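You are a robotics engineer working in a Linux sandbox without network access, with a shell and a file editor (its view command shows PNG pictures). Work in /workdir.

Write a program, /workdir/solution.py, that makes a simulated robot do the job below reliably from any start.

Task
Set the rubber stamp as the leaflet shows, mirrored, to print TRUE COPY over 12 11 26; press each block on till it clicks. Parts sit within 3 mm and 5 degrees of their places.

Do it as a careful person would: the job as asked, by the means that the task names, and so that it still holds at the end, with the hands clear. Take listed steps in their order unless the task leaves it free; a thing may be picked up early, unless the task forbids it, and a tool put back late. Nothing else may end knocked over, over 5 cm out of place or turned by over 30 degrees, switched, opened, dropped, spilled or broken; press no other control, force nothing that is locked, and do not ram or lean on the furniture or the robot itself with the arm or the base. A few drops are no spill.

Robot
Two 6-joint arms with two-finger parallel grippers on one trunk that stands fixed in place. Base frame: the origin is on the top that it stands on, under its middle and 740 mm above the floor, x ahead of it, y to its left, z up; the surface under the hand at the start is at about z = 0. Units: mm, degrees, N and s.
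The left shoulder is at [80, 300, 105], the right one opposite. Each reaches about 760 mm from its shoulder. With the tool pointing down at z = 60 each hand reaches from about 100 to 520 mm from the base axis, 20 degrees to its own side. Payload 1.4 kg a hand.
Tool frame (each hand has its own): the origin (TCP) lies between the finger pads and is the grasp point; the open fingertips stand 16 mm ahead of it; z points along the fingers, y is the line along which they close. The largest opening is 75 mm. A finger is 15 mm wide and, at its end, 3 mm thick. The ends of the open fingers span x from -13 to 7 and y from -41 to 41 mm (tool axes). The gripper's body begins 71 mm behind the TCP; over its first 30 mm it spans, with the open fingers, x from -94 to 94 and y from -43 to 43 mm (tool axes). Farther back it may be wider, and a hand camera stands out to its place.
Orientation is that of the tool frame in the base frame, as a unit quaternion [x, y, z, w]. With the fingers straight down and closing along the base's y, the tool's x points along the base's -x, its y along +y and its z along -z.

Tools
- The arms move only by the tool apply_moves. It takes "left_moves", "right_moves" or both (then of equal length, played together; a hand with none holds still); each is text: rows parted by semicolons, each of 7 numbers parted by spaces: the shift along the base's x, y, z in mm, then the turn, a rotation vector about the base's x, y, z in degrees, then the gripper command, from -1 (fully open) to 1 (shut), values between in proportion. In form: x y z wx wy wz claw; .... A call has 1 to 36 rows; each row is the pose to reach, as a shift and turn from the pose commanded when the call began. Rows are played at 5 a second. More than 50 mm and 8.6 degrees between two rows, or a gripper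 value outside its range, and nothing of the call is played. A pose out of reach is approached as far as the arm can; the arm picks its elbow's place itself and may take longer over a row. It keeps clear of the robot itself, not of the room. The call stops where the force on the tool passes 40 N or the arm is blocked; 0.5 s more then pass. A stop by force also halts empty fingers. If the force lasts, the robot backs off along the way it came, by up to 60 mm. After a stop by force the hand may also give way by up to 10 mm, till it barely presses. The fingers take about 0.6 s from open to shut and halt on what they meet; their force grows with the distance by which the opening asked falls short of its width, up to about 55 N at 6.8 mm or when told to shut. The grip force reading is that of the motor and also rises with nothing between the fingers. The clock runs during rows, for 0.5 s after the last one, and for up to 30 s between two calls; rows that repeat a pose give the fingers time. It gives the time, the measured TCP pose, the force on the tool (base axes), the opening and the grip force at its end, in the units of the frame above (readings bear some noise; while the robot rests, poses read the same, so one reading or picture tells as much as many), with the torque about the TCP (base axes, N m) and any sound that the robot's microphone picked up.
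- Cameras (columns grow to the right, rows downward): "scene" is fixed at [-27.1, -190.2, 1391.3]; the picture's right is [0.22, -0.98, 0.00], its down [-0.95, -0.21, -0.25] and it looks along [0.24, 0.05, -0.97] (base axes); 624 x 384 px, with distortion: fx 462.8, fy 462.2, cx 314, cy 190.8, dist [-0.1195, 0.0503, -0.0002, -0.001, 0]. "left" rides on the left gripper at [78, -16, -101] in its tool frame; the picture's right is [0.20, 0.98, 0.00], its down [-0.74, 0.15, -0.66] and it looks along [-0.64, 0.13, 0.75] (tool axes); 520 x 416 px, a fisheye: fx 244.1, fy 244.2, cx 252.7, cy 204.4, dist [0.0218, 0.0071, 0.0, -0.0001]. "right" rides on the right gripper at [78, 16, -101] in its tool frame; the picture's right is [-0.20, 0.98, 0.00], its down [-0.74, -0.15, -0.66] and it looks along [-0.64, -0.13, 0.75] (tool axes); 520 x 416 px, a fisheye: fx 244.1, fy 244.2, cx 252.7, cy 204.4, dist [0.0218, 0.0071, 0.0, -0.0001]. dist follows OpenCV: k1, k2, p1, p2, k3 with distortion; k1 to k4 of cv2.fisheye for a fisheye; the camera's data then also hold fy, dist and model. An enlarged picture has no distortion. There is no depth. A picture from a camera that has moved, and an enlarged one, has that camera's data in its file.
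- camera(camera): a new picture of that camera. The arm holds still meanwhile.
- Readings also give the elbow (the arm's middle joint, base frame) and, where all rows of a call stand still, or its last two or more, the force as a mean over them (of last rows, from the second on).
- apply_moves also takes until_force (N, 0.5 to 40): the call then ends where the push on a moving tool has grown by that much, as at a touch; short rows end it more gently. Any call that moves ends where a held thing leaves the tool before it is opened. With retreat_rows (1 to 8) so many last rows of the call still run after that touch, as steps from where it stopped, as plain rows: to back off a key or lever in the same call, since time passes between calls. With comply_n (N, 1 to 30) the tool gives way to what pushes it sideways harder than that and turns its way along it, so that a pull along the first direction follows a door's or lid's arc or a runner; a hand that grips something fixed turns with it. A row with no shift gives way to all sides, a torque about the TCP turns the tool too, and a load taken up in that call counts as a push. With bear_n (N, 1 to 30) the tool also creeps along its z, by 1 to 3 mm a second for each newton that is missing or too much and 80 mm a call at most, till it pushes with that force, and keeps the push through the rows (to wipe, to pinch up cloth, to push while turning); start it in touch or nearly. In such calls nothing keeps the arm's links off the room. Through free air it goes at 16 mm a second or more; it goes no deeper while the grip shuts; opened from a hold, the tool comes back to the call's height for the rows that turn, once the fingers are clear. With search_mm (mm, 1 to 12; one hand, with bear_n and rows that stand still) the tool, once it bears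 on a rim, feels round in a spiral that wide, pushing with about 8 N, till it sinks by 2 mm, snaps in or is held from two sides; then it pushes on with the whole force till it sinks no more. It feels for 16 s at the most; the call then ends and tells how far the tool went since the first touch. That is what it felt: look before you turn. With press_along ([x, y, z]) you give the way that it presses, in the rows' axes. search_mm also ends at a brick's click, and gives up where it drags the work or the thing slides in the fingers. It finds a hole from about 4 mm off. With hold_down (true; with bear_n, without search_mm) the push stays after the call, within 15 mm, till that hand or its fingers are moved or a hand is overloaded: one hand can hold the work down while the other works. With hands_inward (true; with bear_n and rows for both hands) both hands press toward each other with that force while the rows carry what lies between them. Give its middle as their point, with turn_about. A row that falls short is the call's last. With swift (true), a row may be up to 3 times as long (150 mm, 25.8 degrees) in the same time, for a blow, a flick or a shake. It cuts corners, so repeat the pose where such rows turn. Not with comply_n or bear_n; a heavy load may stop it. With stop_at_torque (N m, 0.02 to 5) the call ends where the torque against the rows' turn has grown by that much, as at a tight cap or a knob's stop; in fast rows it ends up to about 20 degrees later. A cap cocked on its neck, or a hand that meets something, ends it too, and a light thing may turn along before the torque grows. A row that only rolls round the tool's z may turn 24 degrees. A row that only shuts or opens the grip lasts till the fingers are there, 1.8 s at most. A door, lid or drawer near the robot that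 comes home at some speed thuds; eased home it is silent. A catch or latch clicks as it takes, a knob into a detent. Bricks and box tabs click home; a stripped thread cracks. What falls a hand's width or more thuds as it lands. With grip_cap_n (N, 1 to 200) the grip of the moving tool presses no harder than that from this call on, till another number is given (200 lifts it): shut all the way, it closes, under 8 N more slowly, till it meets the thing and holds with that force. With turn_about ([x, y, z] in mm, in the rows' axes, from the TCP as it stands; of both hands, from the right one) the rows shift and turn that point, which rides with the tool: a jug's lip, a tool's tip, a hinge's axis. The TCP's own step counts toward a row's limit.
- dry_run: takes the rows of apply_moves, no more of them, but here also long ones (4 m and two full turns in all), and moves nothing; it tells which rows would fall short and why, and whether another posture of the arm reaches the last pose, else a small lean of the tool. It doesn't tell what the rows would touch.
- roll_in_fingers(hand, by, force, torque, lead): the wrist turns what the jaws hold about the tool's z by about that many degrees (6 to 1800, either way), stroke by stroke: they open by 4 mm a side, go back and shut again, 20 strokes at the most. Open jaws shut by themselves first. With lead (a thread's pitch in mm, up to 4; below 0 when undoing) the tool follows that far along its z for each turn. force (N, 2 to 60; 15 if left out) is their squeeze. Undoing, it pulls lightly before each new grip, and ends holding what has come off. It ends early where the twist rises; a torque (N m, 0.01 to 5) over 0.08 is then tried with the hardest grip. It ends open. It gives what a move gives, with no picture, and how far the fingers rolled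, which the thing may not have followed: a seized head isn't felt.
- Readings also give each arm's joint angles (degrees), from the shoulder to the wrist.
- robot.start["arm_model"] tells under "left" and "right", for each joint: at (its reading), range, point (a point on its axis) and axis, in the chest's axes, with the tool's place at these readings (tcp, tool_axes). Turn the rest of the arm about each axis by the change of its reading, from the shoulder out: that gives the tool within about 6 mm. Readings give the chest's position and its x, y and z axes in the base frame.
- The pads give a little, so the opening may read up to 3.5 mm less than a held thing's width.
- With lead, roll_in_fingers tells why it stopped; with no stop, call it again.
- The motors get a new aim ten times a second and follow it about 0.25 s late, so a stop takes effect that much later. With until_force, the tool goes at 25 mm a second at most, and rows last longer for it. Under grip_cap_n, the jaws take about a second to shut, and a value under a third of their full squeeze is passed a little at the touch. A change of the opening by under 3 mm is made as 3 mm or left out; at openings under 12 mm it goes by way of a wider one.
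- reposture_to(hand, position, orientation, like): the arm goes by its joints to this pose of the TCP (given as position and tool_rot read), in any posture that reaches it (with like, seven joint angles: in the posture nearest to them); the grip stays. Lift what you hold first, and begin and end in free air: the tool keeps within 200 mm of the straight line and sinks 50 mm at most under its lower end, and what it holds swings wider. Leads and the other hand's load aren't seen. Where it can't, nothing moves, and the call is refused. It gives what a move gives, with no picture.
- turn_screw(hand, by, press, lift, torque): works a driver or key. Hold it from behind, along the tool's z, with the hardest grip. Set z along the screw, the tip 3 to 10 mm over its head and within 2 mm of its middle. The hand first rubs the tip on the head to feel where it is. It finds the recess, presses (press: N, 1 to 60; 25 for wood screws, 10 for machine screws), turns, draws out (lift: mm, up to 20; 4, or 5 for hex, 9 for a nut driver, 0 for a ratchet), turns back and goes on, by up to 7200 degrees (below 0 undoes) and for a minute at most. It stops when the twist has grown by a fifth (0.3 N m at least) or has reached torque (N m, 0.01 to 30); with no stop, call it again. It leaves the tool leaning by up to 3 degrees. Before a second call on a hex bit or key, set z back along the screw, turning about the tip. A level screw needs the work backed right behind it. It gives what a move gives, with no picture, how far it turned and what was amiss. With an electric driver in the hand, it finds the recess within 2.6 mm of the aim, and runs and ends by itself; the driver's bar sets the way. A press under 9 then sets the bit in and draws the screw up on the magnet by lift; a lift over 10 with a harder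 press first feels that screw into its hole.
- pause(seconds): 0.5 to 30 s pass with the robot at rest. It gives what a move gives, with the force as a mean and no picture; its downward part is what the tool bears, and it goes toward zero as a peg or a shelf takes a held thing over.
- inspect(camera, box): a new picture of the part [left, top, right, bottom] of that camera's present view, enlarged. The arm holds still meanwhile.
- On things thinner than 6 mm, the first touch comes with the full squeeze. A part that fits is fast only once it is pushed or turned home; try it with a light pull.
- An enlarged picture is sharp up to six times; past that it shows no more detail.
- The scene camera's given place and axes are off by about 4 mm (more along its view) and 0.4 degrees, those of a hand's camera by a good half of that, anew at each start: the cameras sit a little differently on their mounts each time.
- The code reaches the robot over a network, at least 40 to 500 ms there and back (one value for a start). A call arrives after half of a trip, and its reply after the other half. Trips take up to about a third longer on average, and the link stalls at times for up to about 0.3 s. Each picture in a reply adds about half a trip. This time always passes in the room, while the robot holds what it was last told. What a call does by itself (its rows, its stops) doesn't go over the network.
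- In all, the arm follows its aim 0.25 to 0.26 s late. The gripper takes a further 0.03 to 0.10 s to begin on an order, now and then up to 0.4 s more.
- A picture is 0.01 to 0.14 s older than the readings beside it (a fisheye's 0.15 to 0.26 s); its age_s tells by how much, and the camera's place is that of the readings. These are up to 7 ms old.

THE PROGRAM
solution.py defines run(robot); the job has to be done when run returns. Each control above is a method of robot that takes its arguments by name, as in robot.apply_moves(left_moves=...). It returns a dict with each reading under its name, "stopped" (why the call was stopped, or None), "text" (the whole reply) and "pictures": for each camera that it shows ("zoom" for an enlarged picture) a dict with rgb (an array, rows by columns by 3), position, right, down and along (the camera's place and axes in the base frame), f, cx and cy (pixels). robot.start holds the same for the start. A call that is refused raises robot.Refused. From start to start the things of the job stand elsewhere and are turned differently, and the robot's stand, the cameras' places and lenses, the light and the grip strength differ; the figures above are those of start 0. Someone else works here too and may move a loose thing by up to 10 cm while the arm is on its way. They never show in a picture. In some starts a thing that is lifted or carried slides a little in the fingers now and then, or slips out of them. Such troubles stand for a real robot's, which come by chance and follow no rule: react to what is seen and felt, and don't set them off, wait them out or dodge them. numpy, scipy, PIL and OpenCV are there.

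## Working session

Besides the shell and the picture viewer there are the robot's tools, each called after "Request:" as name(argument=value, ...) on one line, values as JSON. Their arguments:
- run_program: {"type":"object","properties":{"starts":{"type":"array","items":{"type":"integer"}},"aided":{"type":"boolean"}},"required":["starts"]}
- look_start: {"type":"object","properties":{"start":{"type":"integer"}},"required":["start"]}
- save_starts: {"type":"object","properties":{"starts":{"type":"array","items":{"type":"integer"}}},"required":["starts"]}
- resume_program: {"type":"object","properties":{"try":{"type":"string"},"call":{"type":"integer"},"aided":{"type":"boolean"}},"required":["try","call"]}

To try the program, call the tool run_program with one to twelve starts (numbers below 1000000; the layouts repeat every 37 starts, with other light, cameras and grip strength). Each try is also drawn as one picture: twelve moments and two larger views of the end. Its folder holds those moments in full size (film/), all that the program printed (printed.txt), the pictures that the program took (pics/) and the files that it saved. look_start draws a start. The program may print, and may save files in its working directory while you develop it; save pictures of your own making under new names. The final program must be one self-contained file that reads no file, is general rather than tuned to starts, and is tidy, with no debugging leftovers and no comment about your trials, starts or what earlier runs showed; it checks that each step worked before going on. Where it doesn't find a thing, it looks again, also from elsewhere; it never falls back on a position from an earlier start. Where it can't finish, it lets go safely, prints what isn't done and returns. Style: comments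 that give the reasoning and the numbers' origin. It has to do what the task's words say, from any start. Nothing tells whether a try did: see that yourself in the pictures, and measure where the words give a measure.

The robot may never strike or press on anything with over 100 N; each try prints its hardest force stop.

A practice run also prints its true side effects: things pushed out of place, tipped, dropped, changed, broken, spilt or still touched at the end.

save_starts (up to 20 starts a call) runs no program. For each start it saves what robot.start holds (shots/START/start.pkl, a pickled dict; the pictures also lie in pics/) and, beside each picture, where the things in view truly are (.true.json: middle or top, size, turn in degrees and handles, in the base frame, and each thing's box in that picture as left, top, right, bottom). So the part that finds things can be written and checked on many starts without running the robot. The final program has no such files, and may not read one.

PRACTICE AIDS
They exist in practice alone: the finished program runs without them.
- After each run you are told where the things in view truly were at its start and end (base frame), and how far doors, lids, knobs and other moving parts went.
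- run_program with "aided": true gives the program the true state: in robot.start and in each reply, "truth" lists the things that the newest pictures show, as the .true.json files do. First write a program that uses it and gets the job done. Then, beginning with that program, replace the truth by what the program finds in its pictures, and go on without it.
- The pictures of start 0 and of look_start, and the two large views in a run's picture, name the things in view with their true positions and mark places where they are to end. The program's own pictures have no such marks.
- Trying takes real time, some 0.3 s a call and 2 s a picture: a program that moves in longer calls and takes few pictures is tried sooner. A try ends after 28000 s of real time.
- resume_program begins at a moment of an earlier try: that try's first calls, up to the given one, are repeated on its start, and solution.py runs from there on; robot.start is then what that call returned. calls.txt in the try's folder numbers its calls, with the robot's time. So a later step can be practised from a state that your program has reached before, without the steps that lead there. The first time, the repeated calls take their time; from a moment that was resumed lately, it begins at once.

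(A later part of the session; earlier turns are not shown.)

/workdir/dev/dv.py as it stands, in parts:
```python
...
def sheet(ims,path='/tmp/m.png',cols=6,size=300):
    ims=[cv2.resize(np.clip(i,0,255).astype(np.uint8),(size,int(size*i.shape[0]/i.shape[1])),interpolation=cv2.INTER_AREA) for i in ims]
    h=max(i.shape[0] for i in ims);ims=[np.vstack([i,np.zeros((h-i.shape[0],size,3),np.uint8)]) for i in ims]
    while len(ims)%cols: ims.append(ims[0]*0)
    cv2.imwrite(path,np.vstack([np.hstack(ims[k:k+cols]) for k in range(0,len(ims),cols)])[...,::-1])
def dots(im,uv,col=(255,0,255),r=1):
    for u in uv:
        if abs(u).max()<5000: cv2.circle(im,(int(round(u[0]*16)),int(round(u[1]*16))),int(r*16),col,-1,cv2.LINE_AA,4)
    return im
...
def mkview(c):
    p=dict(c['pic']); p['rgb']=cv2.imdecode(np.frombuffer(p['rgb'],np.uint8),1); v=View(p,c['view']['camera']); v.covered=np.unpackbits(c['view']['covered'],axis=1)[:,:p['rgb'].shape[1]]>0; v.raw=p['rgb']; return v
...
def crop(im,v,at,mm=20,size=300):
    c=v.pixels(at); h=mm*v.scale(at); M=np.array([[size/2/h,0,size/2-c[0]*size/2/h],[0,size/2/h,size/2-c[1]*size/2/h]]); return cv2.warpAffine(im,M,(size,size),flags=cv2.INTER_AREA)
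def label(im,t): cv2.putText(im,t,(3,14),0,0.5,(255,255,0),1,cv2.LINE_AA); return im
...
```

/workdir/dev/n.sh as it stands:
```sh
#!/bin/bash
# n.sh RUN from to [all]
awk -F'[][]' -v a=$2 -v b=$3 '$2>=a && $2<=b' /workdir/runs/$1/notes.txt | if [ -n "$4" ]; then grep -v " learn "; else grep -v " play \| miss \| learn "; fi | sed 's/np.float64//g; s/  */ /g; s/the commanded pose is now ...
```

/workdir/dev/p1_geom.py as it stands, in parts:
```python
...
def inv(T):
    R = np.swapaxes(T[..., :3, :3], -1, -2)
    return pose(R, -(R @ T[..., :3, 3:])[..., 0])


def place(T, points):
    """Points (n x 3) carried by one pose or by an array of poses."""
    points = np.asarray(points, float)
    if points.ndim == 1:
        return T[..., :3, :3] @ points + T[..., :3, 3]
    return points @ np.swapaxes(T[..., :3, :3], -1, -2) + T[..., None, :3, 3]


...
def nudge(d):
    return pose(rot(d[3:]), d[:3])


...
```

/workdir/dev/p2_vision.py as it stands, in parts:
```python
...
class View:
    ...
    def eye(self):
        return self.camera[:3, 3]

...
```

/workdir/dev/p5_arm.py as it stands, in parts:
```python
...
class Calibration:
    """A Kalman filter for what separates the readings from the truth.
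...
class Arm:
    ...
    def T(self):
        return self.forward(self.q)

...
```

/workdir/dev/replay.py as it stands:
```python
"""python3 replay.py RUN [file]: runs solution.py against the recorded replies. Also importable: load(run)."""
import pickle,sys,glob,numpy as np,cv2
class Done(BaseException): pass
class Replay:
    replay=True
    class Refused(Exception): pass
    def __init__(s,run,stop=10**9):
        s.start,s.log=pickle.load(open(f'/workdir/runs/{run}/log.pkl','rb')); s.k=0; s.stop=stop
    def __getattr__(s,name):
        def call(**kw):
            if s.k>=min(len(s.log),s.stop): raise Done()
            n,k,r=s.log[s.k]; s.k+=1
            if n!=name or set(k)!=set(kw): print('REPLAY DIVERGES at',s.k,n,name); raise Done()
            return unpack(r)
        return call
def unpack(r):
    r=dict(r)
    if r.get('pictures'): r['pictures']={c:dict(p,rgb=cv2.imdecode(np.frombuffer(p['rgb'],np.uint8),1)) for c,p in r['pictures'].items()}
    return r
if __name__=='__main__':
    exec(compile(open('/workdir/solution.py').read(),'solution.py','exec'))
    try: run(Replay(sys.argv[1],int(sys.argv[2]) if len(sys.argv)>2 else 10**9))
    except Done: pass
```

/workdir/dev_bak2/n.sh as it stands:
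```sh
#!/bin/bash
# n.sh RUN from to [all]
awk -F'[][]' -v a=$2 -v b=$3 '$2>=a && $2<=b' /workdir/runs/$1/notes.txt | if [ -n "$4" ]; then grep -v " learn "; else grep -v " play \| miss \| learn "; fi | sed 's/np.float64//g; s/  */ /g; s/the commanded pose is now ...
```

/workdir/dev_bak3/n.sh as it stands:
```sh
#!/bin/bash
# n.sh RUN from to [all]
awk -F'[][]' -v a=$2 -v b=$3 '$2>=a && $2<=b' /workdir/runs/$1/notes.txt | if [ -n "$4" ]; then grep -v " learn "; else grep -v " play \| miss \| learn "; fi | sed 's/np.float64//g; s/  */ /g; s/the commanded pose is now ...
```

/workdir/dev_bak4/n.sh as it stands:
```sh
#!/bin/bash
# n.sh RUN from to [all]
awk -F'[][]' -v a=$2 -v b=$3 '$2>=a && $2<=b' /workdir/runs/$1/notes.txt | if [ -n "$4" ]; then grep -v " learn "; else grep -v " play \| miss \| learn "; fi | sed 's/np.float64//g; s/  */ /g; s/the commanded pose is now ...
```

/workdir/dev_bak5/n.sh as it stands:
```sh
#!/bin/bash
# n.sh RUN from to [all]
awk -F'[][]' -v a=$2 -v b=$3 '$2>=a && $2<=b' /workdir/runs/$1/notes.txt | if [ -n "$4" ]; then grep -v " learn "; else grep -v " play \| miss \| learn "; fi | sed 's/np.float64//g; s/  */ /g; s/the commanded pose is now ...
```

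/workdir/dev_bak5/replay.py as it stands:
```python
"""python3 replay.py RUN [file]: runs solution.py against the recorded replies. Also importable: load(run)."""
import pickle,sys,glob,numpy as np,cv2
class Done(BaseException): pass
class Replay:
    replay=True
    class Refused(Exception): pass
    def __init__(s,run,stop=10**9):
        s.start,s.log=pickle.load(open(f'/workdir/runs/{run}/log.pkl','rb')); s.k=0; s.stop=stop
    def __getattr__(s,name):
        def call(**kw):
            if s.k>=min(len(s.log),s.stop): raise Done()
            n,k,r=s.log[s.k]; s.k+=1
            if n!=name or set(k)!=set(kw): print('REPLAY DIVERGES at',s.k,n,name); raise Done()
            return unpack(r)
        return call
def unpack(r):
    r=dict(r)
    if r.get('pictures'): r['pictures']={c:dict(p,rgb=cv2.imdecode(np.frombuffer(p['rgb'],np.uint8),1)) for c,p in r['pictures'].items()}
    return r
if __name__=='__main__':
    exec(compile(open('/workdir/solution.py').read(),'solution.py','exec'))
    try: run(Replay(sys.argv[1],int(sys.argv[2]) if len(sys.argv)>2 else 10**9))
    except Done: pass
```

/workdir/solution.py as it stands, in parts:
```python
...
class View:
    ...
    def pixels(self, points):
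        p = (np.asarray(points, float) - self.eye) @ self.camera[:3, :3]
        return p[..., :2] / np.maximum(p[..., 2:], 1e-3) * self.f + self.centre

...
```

```bash
cd /workdir/dev; bash n.sh 029_start137 0 40 | grep -v 'new block' | cut -c1-200; echo ...; bash n.sh 029_start137 425 500 | cut -c1-200
```

```text
[6] sight [ 233.33 -104. ] -85 0.5 [567.64 -42.78] -91 0.72
[9] sight [209.33 -98.67] -93 0.39 [537.48 -60.69] -96 0.6
[13] sight [ 233.33 -122.67] -87 0.38 [566.81 -55.31] -92 0.54
[17] calib right [109.81 -26.86 137.59 73.95 137.03 -82.93] 0.99 444
[20] calib right [ 47.31 -10.51 97.48 79.84 93.81 18.34] 0.97 437
[22] calib right [ -7.41 -36.82 130.79 79.37 55.49 100.56] 0.83 334
[25] calib right [101.07 -33.77 128.91 79.41 126.03 -93.58] 0.93 378
[27] calib right [ 45.7 -9.08 96.51 81.82 84.29 -25.72] 0.91 359
[30] calib right [ 12.73 -24.43 117.09 82.64 65.52 108.3 ] 0.65 272
[33] calib right [115.86 -25.95 135.62 81.45 136.81 -69.77] 0.94 404
[33] calibrated right [ -0.28 0.2 -0.2 -0.61 0.35 -4.12 -0.56 0.42 1.08 0.47 2.4 0.67 -15.25 -0.09 -0.25 0.27] [ 219.05 -106.77 -87.2 ]
[37] calib left [36.97 33.11 75.16 80.73 42.06 77.97] 0.98 428
[40] calib left [ 94.42 17.13 87.42 67.23 124.34 -102.09] 0.97 410
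...
[425] confirm 1.0 103 0.0 [-0.51 -1.18 0.31 0.76 0.29 -1.06]
[425] glyph E 1 0.928 ('6', 1) 0.777
[426] settle 0 0.9 [ 0.9 0.08 -0.06]
[427] gripped [ 0.57 1.77 2.51 -0.37 0.23 -0.12] -1.3
[430] mount 0.7 301 [-1.38 -1.18 0.44 0.07 -0.19 0.28] [0.06 0.04 0.14 0.2 0.1 0.05]
[430] held 0.79 48 [-3.32 -3.7 -2.31 -0.08 -2.18 -0.81] [0.76 0.22 1.15 0.81 0.63 0.77]
[430] off [-8.6 -4.22 33.03 -0.86 -2. -1.12] tip [3.36 3.75 1.35] reach 10.8
[430] TROUBLE the block sits badly in the fingers 
[433] held 0.67 42 [-1.33 -3.37 -1.72 -0.39 -5.89 -0.66] [0.89 0.23 1.08 0.84 0.71 0.83]
[435] down [-1.25 0.06 -1.18] up [ 0.04 -0.01 1. ]
[439] resting 1.6 1.14 0.94 99 0.0
[439] look right [ 306.77 -366.2 10.46] up [-0.01 0.01 1. ] 
[439] glyph E 1 0.933 ('6', 1) 0.774
[441] confirm 0.99 96 0.0 [ 0.14 0.89 -1.26 0.02 0.56 0.42]
[441] glyph E 1 0.935 ('6', 1) 0.781
[442] settle 0 1.2 [ 0.71 -0.6 0.72]
[443] gripped [-0.14 1.42 1.1 -0.28 -0.16 -0.03] -1.3
[446] mount 0.74 306 [-0.21 -0.39 -0.36 -0.02 -0.25 0.11] [0.08 0.04 0.13 0.18 0.09 0.04]
[446] held 0.76 55 [-2.13 -4.09 -1.72 -0. -2.37 -0.25] [0.77 0.15 0.86 0.74 0.74 0.7 ]
[446] off [-7.65 -4.9 35.44 -0.18 -1.89 -0.5 ] tip [-0.37 4.09 2.26] reach 8.6
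[447] settle 0 0.8 [ 0.6 -0.49]
[448] settle 1 0.3 [ 0.24 -0.11]
[449] peck [0. 0.] [-0.08 -0.24 9.9 ] [-0.51 -0.3 2.74] [-1.2 -2.2 3.1]
[450] bear 14 [-1.5 0. 10.7] [ 0.52 -0.47 -0.78]
[451] bear 19 [-0.5 0.4 16. ] [ 0.37 -0.44 -1.21]
[452] bear 23 [-0.2 0.4 20.7] [ 0.04 -0.61 -1.78]
[453] bear 26 [-1.2 1.5 22.8] [-0.95 -1.59 -4.12]
[454] bear 29 [-1.6 1.4 26. ] [-0.9 -1.65 -6.17]
[455] bear 31 [-1.4 0.8 29.5] [-1.05 -1.59 -6.49]
[457] settle 0 1.9 [ 0.1 -1.94]
[458] settle 1 0.5 [ 0.16 -0.44]
[459] settle 2 0.7 [ 0.46 -0.56]
[460] settle 3 0.8 [ 0.38 -0.74]
[461] peck [1. 0.] [ 0.28 -0.34 11.69] [-0.54 -0.31 2.68] [-1.6 0. 2. ]
[462] bear 14 [-0.6 0.1 10. ] [-0.35 -0.19 -0.86]
[463] bear 19 [ 0. 0.7 15.7] [-0.03 -0.57 -1.67]
[464] bear 23 [-1.2 0.8 19.5] [-0.11 -0.57 -2.22]
[465] bear 26 [-1.6 0.7 22.8] [-1.61 -1.53 -4.2 ]
[466] bear 29 [-0.6 0.8 27.1] [-1.43 -1.82 -6.22]
[467] bear 31 [-2.1 0.3 28.9] [-1.29 -1.94 -6.51]
[469] settle 0 0.7 [0.61 0.24]
[470] settle 1 0.5 [0.42 0.27]
[471] settle 2 0.5 [0.46 0.13]
[472] settle 3 0.5 [0.34 0.34]
[473] peck [-1. 0.5] [-0.63 0.14 12.92] [-0.76 -0.26 2.67] [-0.9 -1.6 3.1]
[474] bear 14 [ 0.1 0.3 11.4] [ 0.39 -0.83 -1.09]
[475] bear 19 [-0.1 0.6 17.5] [-0.3 -0.14 -1.49]
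[476] bear 23 [ 0. 1.1 21.3] [-0.39 -0.41 -2.03]
[477] bear 26 [-1. -0.1 22.7] [-1.66 -1.41 -4. ]
[478] bear 29 [-0.4 2.1 25.5] [-1.58 -1.72 -6.11]
[479] bear 31 [-1. 0.5 29.1] [-1.45 -1.77 -6.59]
[481] settle 0 1.9 [-0.22 -1.89]
[482] settle 1 0.4 [ 0.2 -0.32]
[483] peck [1.5 0.5] [ 1.22 0.31 12.04] [0.68 0.04 2.34] [-2.5 -0.5 1.2]
[484] bear 14 [ 0.1 1.1 11.9] [ 0.04 0.19 -0.89]
[485] bear 19 [ 0.8 0.5 17.5] [-0.24 0.36 -1.38]
[486] bear 23 [-1.6 0.2 20.9] [-0.84 0.78 -1.62]
[487] bear 26 [-2. 0.1 22.5] [-1.63 -0.62 -4.22]
[488] bear 29 [-2.8 0.2 27.1] [-1.7 -0.9 -6.24]
[489] bear 31 [-2.1 -0.2 28. ] [-1.49 -1.04 -6.41]
[491] settle 0 1.2 [ 1.14 -0.25]
[492] settle 1 0.6 [ 0.13 -0.61]
[493] settle 2 0.5 [ 0.09 -0.46]
[494] settle 3 0.4 [ 0.43 -0.03]
[495] peck [0. 1.5] [-0.01 1.07 11.43] [-0.28 0.17 2.44] [-1.9 -1.4 2.6]
[496] settle 0 2.7 [-1.52 -2.25]
[497] settle 1 1.1 [-0.44 -0.99]
[498] settle 2 0.4 [ 0.33 -0.28]
[499] settle 3 0.1 [0.04 0.03]
[500] peck [ 1. -1.5] [ 1.07 -1.55 11.95] [ 0.52 -2.13 3.83] [-2.4 -2.5 4.8]
```

View /workdir/runs/029_start137/film.png

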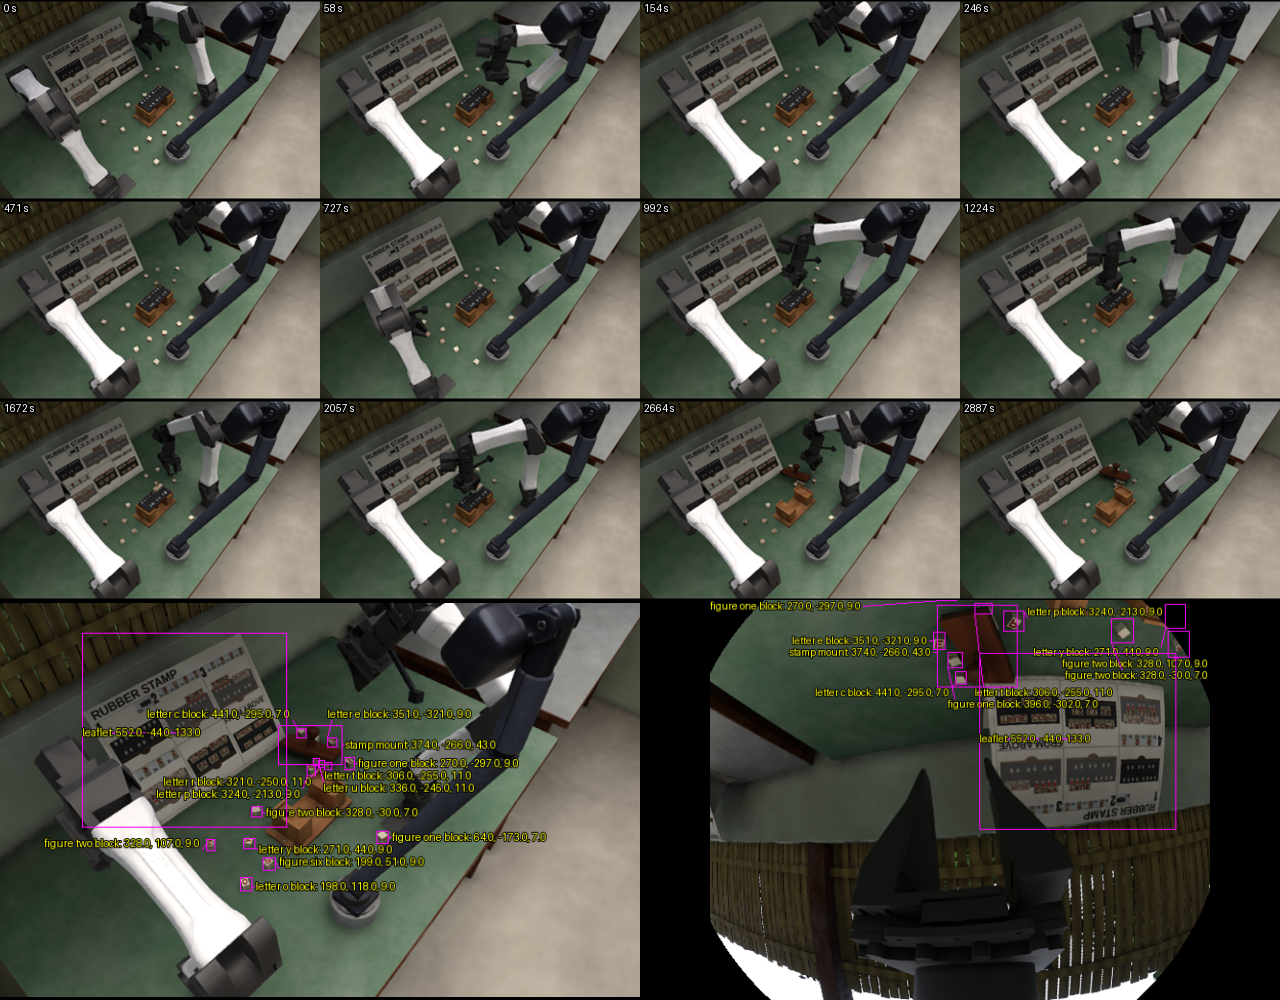

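```bash
cd /workdir/dev; awk -F'[][]' '$2<=34' ../runs/029_start137/notes.txt | grep ' learn' | sed 's/  */ /g' | cut -c1-150; cat > ev_tip.py <<'EOF'
# replays the start of runs, and captures the fingertip finder's inputs
import glob,sys,os,pickle,numpy as np
from replay import Replay,Done
out=[]
for d in sorted(glob.glob('/workdir/runs/02[1345789]_*')+glob.glob('/workdir/runs/03*')):
    if not os.path.exists(d+'/log.pkl'): continue
    g={'__name__':'x'}; exec(compile(open(d+'/solution.py').read(),'s','exec'),g); g['note']=lambda *a:None
    ff=g['find_fingertip']; R=Replay(os.path.basename(d),14)
    def f(view,tip,root):
        r=ff(view,tip,root); a=sys._getframe(1).f_locals['self']
        out.append(dict(run=os.path.basename(d),k=R.k,side=a.side,width=a.width,tool=a.T,given_eye=a.given_eye,tip=tip,root=root,found=r,pic=R.log[R.k-1][2]['pictures']['zoom'],view=dict(camera=view.camera,in_eye=view.in_eye,covered=np.packbits(view.covered,axis=1))))
        return r
    g['find_fingertip']=f
    try: g['_run'](R)
    except Done: pass
pickle.dump(out,open('/tmp/tips.pkl','wb')); print(len(out))
EOF
python3 ev_tip.py; cat > /tmp/a.py <<'EOF'
exec(open('dv.py').read())
C=[c for c in pickle.load(open('/tmp/tips.pkl','rb')) if c['run']=='029_start137']
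ims=[]
for c in C:
    v=mkview(c); im=np.clip((v.raw/255.)**.6*255,0,255).astype(np.uint8); dots(im,[v.pixels(c['tip'])],(0,255,255),1.5)
    if c['found'] is not None: dots(im,[c['found']],(255,0,255),1.5)
    ims.append(label(crop(im,v,c['tip'],22,320),f"{c['k']} {c['side']}"))
sheet(ims,cols=4,size=320)
EOF
python3 - < /tmp/a.py
```

```text
[2] learn right [ 7.02 -1.65] 8.1
[2] learn right [-7.28 0.31] 20.2
[4] learn left [ 0.29 -2.86] 1.4
[4] learn left [-0.49 0.19] 0.2
[8] learn right [-7.11 1.34] 195.5
[8] learn right [-2.02 0.47] 17.0
[12] learn left [ 5.63 -9.43] 493.6
[12] learn left [ 0.56 -0.11] 1.3
[17] learn right [ 12.8 -12.45 10.04 -0.13 3.22 -4.31] 3.5
[20] learn right [-18.39 -22.48 2.68 -1.75 0.85 -0.48] 46.1
[22] learn right [-22.71 5.59 13.16 -1.66 2.89 -0.27] 41.4
[25] learn right [ 1.25 0.15 -1.77 -0.44 -0.62 -0.13] 1.9
[27] learn right [ -6.38 -13.82 4.85 -1.2 0.88 -0.2 ] 26.9
[30] learn right [-6.07 16.54 5.76 2.08 -0.42 -0.07] 99.4
[33] learn right [ 3.6 -1.37 -2.11 0.05 -0.82 -0.03] 16.6
408
```

View /tmp/m.png

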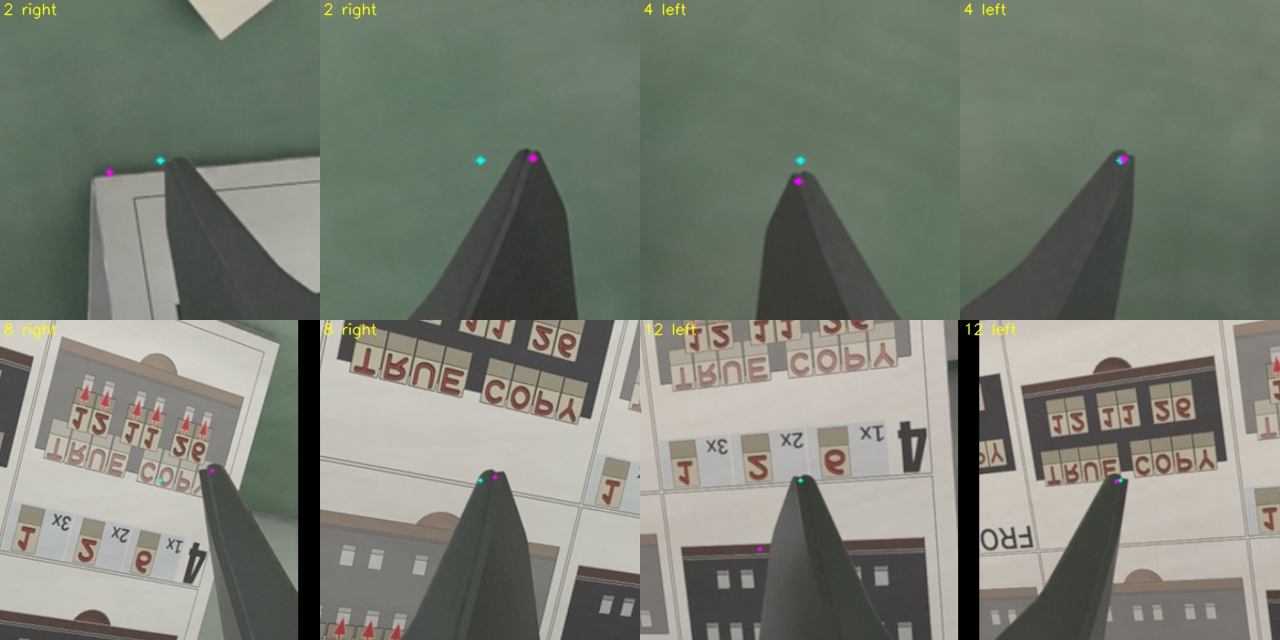

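```bash
cd /workdir/dev; cat > /tmp/a.py <<'EOF'
exec(open('dv.py').read())
import collections
C=pickle.load(open('/tmp/tips.pkl','rb'))
G=collections.defaultdict(list)
for c in C: G[c['run'],c['side']].append(c)
print('not found',collections.Counter((c['width']>50,c['found'] is None) for c in C))
P=np.diag(np.square(Calibration.SPREAD[10:16])); allx=[]; loo=[]; res=collections.defaultdict(list)
for key,cs in G.items():
    cs=[c for c in cs if c['found'] is not None]
    def miss(x):
        o=[]
        for c in cs:
            p=place(inv(c['given_eye']@nudge(x)@c['view']['in_eye']),place(inv(c['tool']),c['tip'])); pic=c['pic']
            o.append(p[:2]-p[2]*(c['found']-[pic['cx'],pic['cy']])/pic['f'])
        return np.ravel(o)
    if len(cs)<3: continue
    while True:
        r=miss(np.zeros(6)); J=np.stack([(miss(.01*d)-r)/.01 for d in np.eye(6)],1)
        W=np.linalg.inv(J@P@J.T+.16*np.eye(len(r))); u=W@r
        l=np.array([u[i:i+2]@np.linalg.solve(W[i:i+2,i:i+2],u[i:i+2]) for i in range(0,len(r),2)])
        if l.max()>9: print(key,l.round(1),r.round(1))
        if l.max()<14 or len(cs)<3: break
        cs.pop(l.argmax())
    x=-P@J.T@u; allx.append(x); loo+=list(l)
    for c,e in zip(cs,miss(x).reshape(-1,2)): res[c['side'],c['width']>50,place(inv(c['tool']),c['tip'])[1]>0].append(e)
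allx=np.array(allx); print(len(allx),allx.mean(0),allx.std(0),np.abs(allx).max(0),np.percentile(loo,[50,90,99]))
for k,v in res.items(): print(k,np.mean(v,0),np.std(v,0))
EOF
python3 - < /tmp/a.py; grep -h 'calibrated' ../runs/02[3589]_*/notes.txt | sed 's/[][]/ /g' | awk '{print $16}' | sort -n | tr '\n' ' '; echo; bash n.sh 029_start137 1150 1192 | cut -c1-160 | grep -v settle;  bash n.sh 029_start146 455 480 | cut -c1-200
```

```text
not found Counter({(True, False): 223, (False, False): 167, (False, True): 13, (True, True): 5})
('023_start18', 'left') [141.4 569.  260. ] [ 0.4  0.6  6.  -9.5  0.5  1.5]
('028_start100', 'left') [128.2  62.8 581.   54. ] [ -1.   -2.7  -2.   -2.4   4.  -12.4  -1.5  -2.4]
('028_start104', 'right') [7.3 4.8 9.  0.8] [ 1.7 -0.   0.3  0.2  2.9  0.4  1.5  0.3]
('028_start83', 'left') [326.1 173.5 275.  309. ] [ -1.9  -0.3  -2.5  -0.1  -8.9  -6.4 -11.1   2.3]
('028_start83', 'left') [ 65.5 174.9 222.9] [ -2.5  -0.1  -8.9  -6.4 -11.1   2.3]
('028_start83', 'left') [58.5 78.6] [-2.5 -0.1 -8.9 -6.4]
('028_start92', 'right') [12.9 40.2  2.5 90.8] [ 0.7  1.8  1.6  1.5  0.2  2.3 -0.4  6. ]
('028_start98', 'right') [166.2 215.1 262.6] [-0.9 -1.  -1.5 -1.7 -9.3 -0.7]
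('028_start98', 'left') [ 14.9 299.9   4.1 221.5] [ -4.2  -0.3 -12.9   0.7  -4.1  -0.   -2.8   0.3]
('029_start125', 'right') [ 47.9 121.2  75.3 592.6] [-1.5  1.3  0.8  0.4 -0.6  1.6 -5.1 -9.6]
('029_start129', 'right') [ 15.7  56.9  12.1 189.2] [ 0.6 -0.2  1.3 -0.7  0.6 -0.1  1.2  6.2]
('029_start132', 'left') [ 15.1 135.1  10.4 208.6] [-2.   0.9  1.1  1.4 -1.6  1.2 -6.6  3.7]
('029_start137', 'right') [223.4   9.3 180.7   1.2] [ 7.  -1.6 -2.1 -1.  -2.1 -0.4 -1.5 -0.6]
('029_start137', 'left') [129.2  63.9 531.3  39.2] [  0.3  -2.9  -0.5  -2.6   5.6 -12.1   0.3  -2.8]
('029_start24', 'right') [127.7 203.8 232.8] [ -4.6  -0.9  -2.2  -1.7 -10.5  -0.4]
('029_start24', 'left') [104.5  62.8   9.8] [ 2.1  5.7 -1.3  1.   0.2  1.5]
88 [-0.65 -0.13  1.12  0.01 -0.04 -0.01] [1.48 1.37 2.88 0.07 0.07 0.16] [ 5.51  4.52 14.24  0.28  0.21  1.01] [0.86 2.8  7.8 ]
('right', True, np.True_) [-0.06  0.03] [0.18 0.14]
('right', True, np.False_) [-0.23 -0.15] [0.18 0.13]
('right', False, np.True_) [-0.01  0.15] [0.23 0.14]
('right', False, np.False_) [ 0.33 -0.01] [0.2  0.13]
('left', True, np.True_) [ 0.13 -0.17] [0.15 0.17]
('left', True, np.False_) [-0.07  0.03] [0.12 0.32]
('left', False, np.True_) [-0.26 -0.04] [0.14 0.33]
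('left', False, np.False_) [0.15 0.19] [0.13 0.18]
-15.25 -8.36 -4.68 -4.12 -4.11 -4.07 -3.64 -3.57 -3.2 -3.18 -2.98 -2.89 -2.85 -2.84 -2.84 -2.81 -2.74 -2.56 -2.38 -2.22 -2.21 -2.05 -2.01 -1.91 -1.82 -1.79 -1.73 -1.6 -1.39 -1.22 -1.15 -0.95 -0.61 -0.55 -0.41 -0.02 0.01 0.18 0.22 0.28 0.34 0.43 0.46 0.65 0.65 0.68 0.75 0.82 0.87 0.94 1.08 1.09 1.13 1.3 1.31 1.52 1.56 1.69 2.08 2.11 2.34 2.37 2.43 2.54 2.58 2.59 2.64 2.7 2.82 2.98 3.12 3.63 3.64 3.71 4.7 6.12 
[1150] peck [4. 0.] [ 3.72 0.2 11.78] [4.51 0.27 2.67] [-1. -1.7 1.3]
[1154] peck [ 2.5 -1.5] [ 2.56 -1.46 11.52] [ 2.03 -0.25 2.93] [-0.8 -0.4 2.2]
[1158] peck [3. 1.5] [ 3.2 1.78 10.17] [3.29 0.99 2.58] [-1.2 -0.7 2.7]
[1163] peck [ 4.5 -1. ] [ 4.16 -0.87 11.1 ] [ 4.34 -0.28 2.69] [-0.2 -1.8 2.2]
[1165] TROUBLE a block did not go on its stud 
[1168] held 0.78 42 [-2.61 -2.57 -0.92 0.52 -8.86 -0.19] [1.15 0.3 1.28 0.85 0.85 0.89]
[1170] down [-0.57 -0.19 -1.88] up [0.19 0.01 0.98]
[1174] resting 1.59 1.12 0.94 98 0.0
[1174] look right [ 297.6 -348.3 10.1] up [-0.01 -0. 1. ] 
[1174] glyph E 1 0.926 ('6', 1) 0.779
[1176] confirm 0.87 95 0.0 [-2.31 -1.46 0.21 0.91 0.4 -1.46]
[1176] glyph E 1 0.919 ('6', 1) 0.777
[1178] gripped [ 0.52 -0.24 0.48 0.18 0.52 0.06] -5.4
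[1178] TROUBLE the fingers did not close on a block as they should 
[1182] resting 1.71 1.18 0.92 119 0.0
[1182] look right [ 297.62 -348.52 10.24] up [ 0. -0.01 1. ] 
[1182] glyph E 1 0.923 ('6', 1) 0.793
[1184] confirm 1.0 96 0.0 [-1.63 -4.77 -1.62 0.71 0.77 -0.48]
[1184] glyph E 1 0.933 ('6', 1) 0.779
[1187] gripped [0.4 0.01 0.46 0.02 0.26 0.16] -1.3
[1190] mount 0.11 47 [-5.37 1.12 -0.58 -0.33 -0.24 -0.31] [0.6 0.29 0.91 0.59 0.67 0.28]
[1190] TROUBLE the mount is not plain to see 
[455] settle 1 2.3 [ 2.13 -0.97 0.19]
[456] settle 2 1.1 [0.91 0.37 0.47]
[457] gripped [ 1.06 -0.28 0.07 -0.1 0.31 0.59] -0.9
[460] mount 0.76 285 [-0.15 -1.12 0.53 -0.4 -0.14 0.2 ] [0.15 0.03 0.21 0.15 0.12 0.07]
[460] held 0.84 43 [-0.3 0.29 0.71 0.2 -1.77 -0.15] [0.88 0.16 0.75 0.88 0.99 0.87]
[460] off [-4.06 0.86 34.88 0.56 -2.08 -0.52] tip [-2.88 -0.29 0.5 ] reach 8.8
[461] settle 0 1.1 [ 1.12 -0.04]
[462] settle 1 1.0 [0.74 0.61]
[463] settle 2 0.7 [0.65 0.25]
[464] settle 3 0.4 [-0.27 -0.31]
[465] peck [0. 0.] [-0.29 0.24 6.61] [-0.51 -0.27 5.73] [-1.1 -1.8 2.7]
[466] settle 0 1.1 [ 0.67 -0.83]
[467] settle 1 0.7 [ 0.67 -0.25]
[468] settle 2 0.3 [ 0.29 -0.12]
[469] TROUBLE the right arm stopped in row 3 (right hand): the force on the tool passed its limit at 40 N (the readings are from after the stop);  
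[472] in step True [-0.03 0.1 -0.1 0.1 0.01 -0. ]
[474] held 1.0 49 [-0.4 0.39 -0.04 0.22 0.05 -0.01] [0.9 0.16 0.76 0.81 0.86 0.87]
[476] down [-1.63 -2.43 0.08] up [0.03 0. 1. ]
[479] in step True [0. 0. 0. 0. 0. 0.]
```

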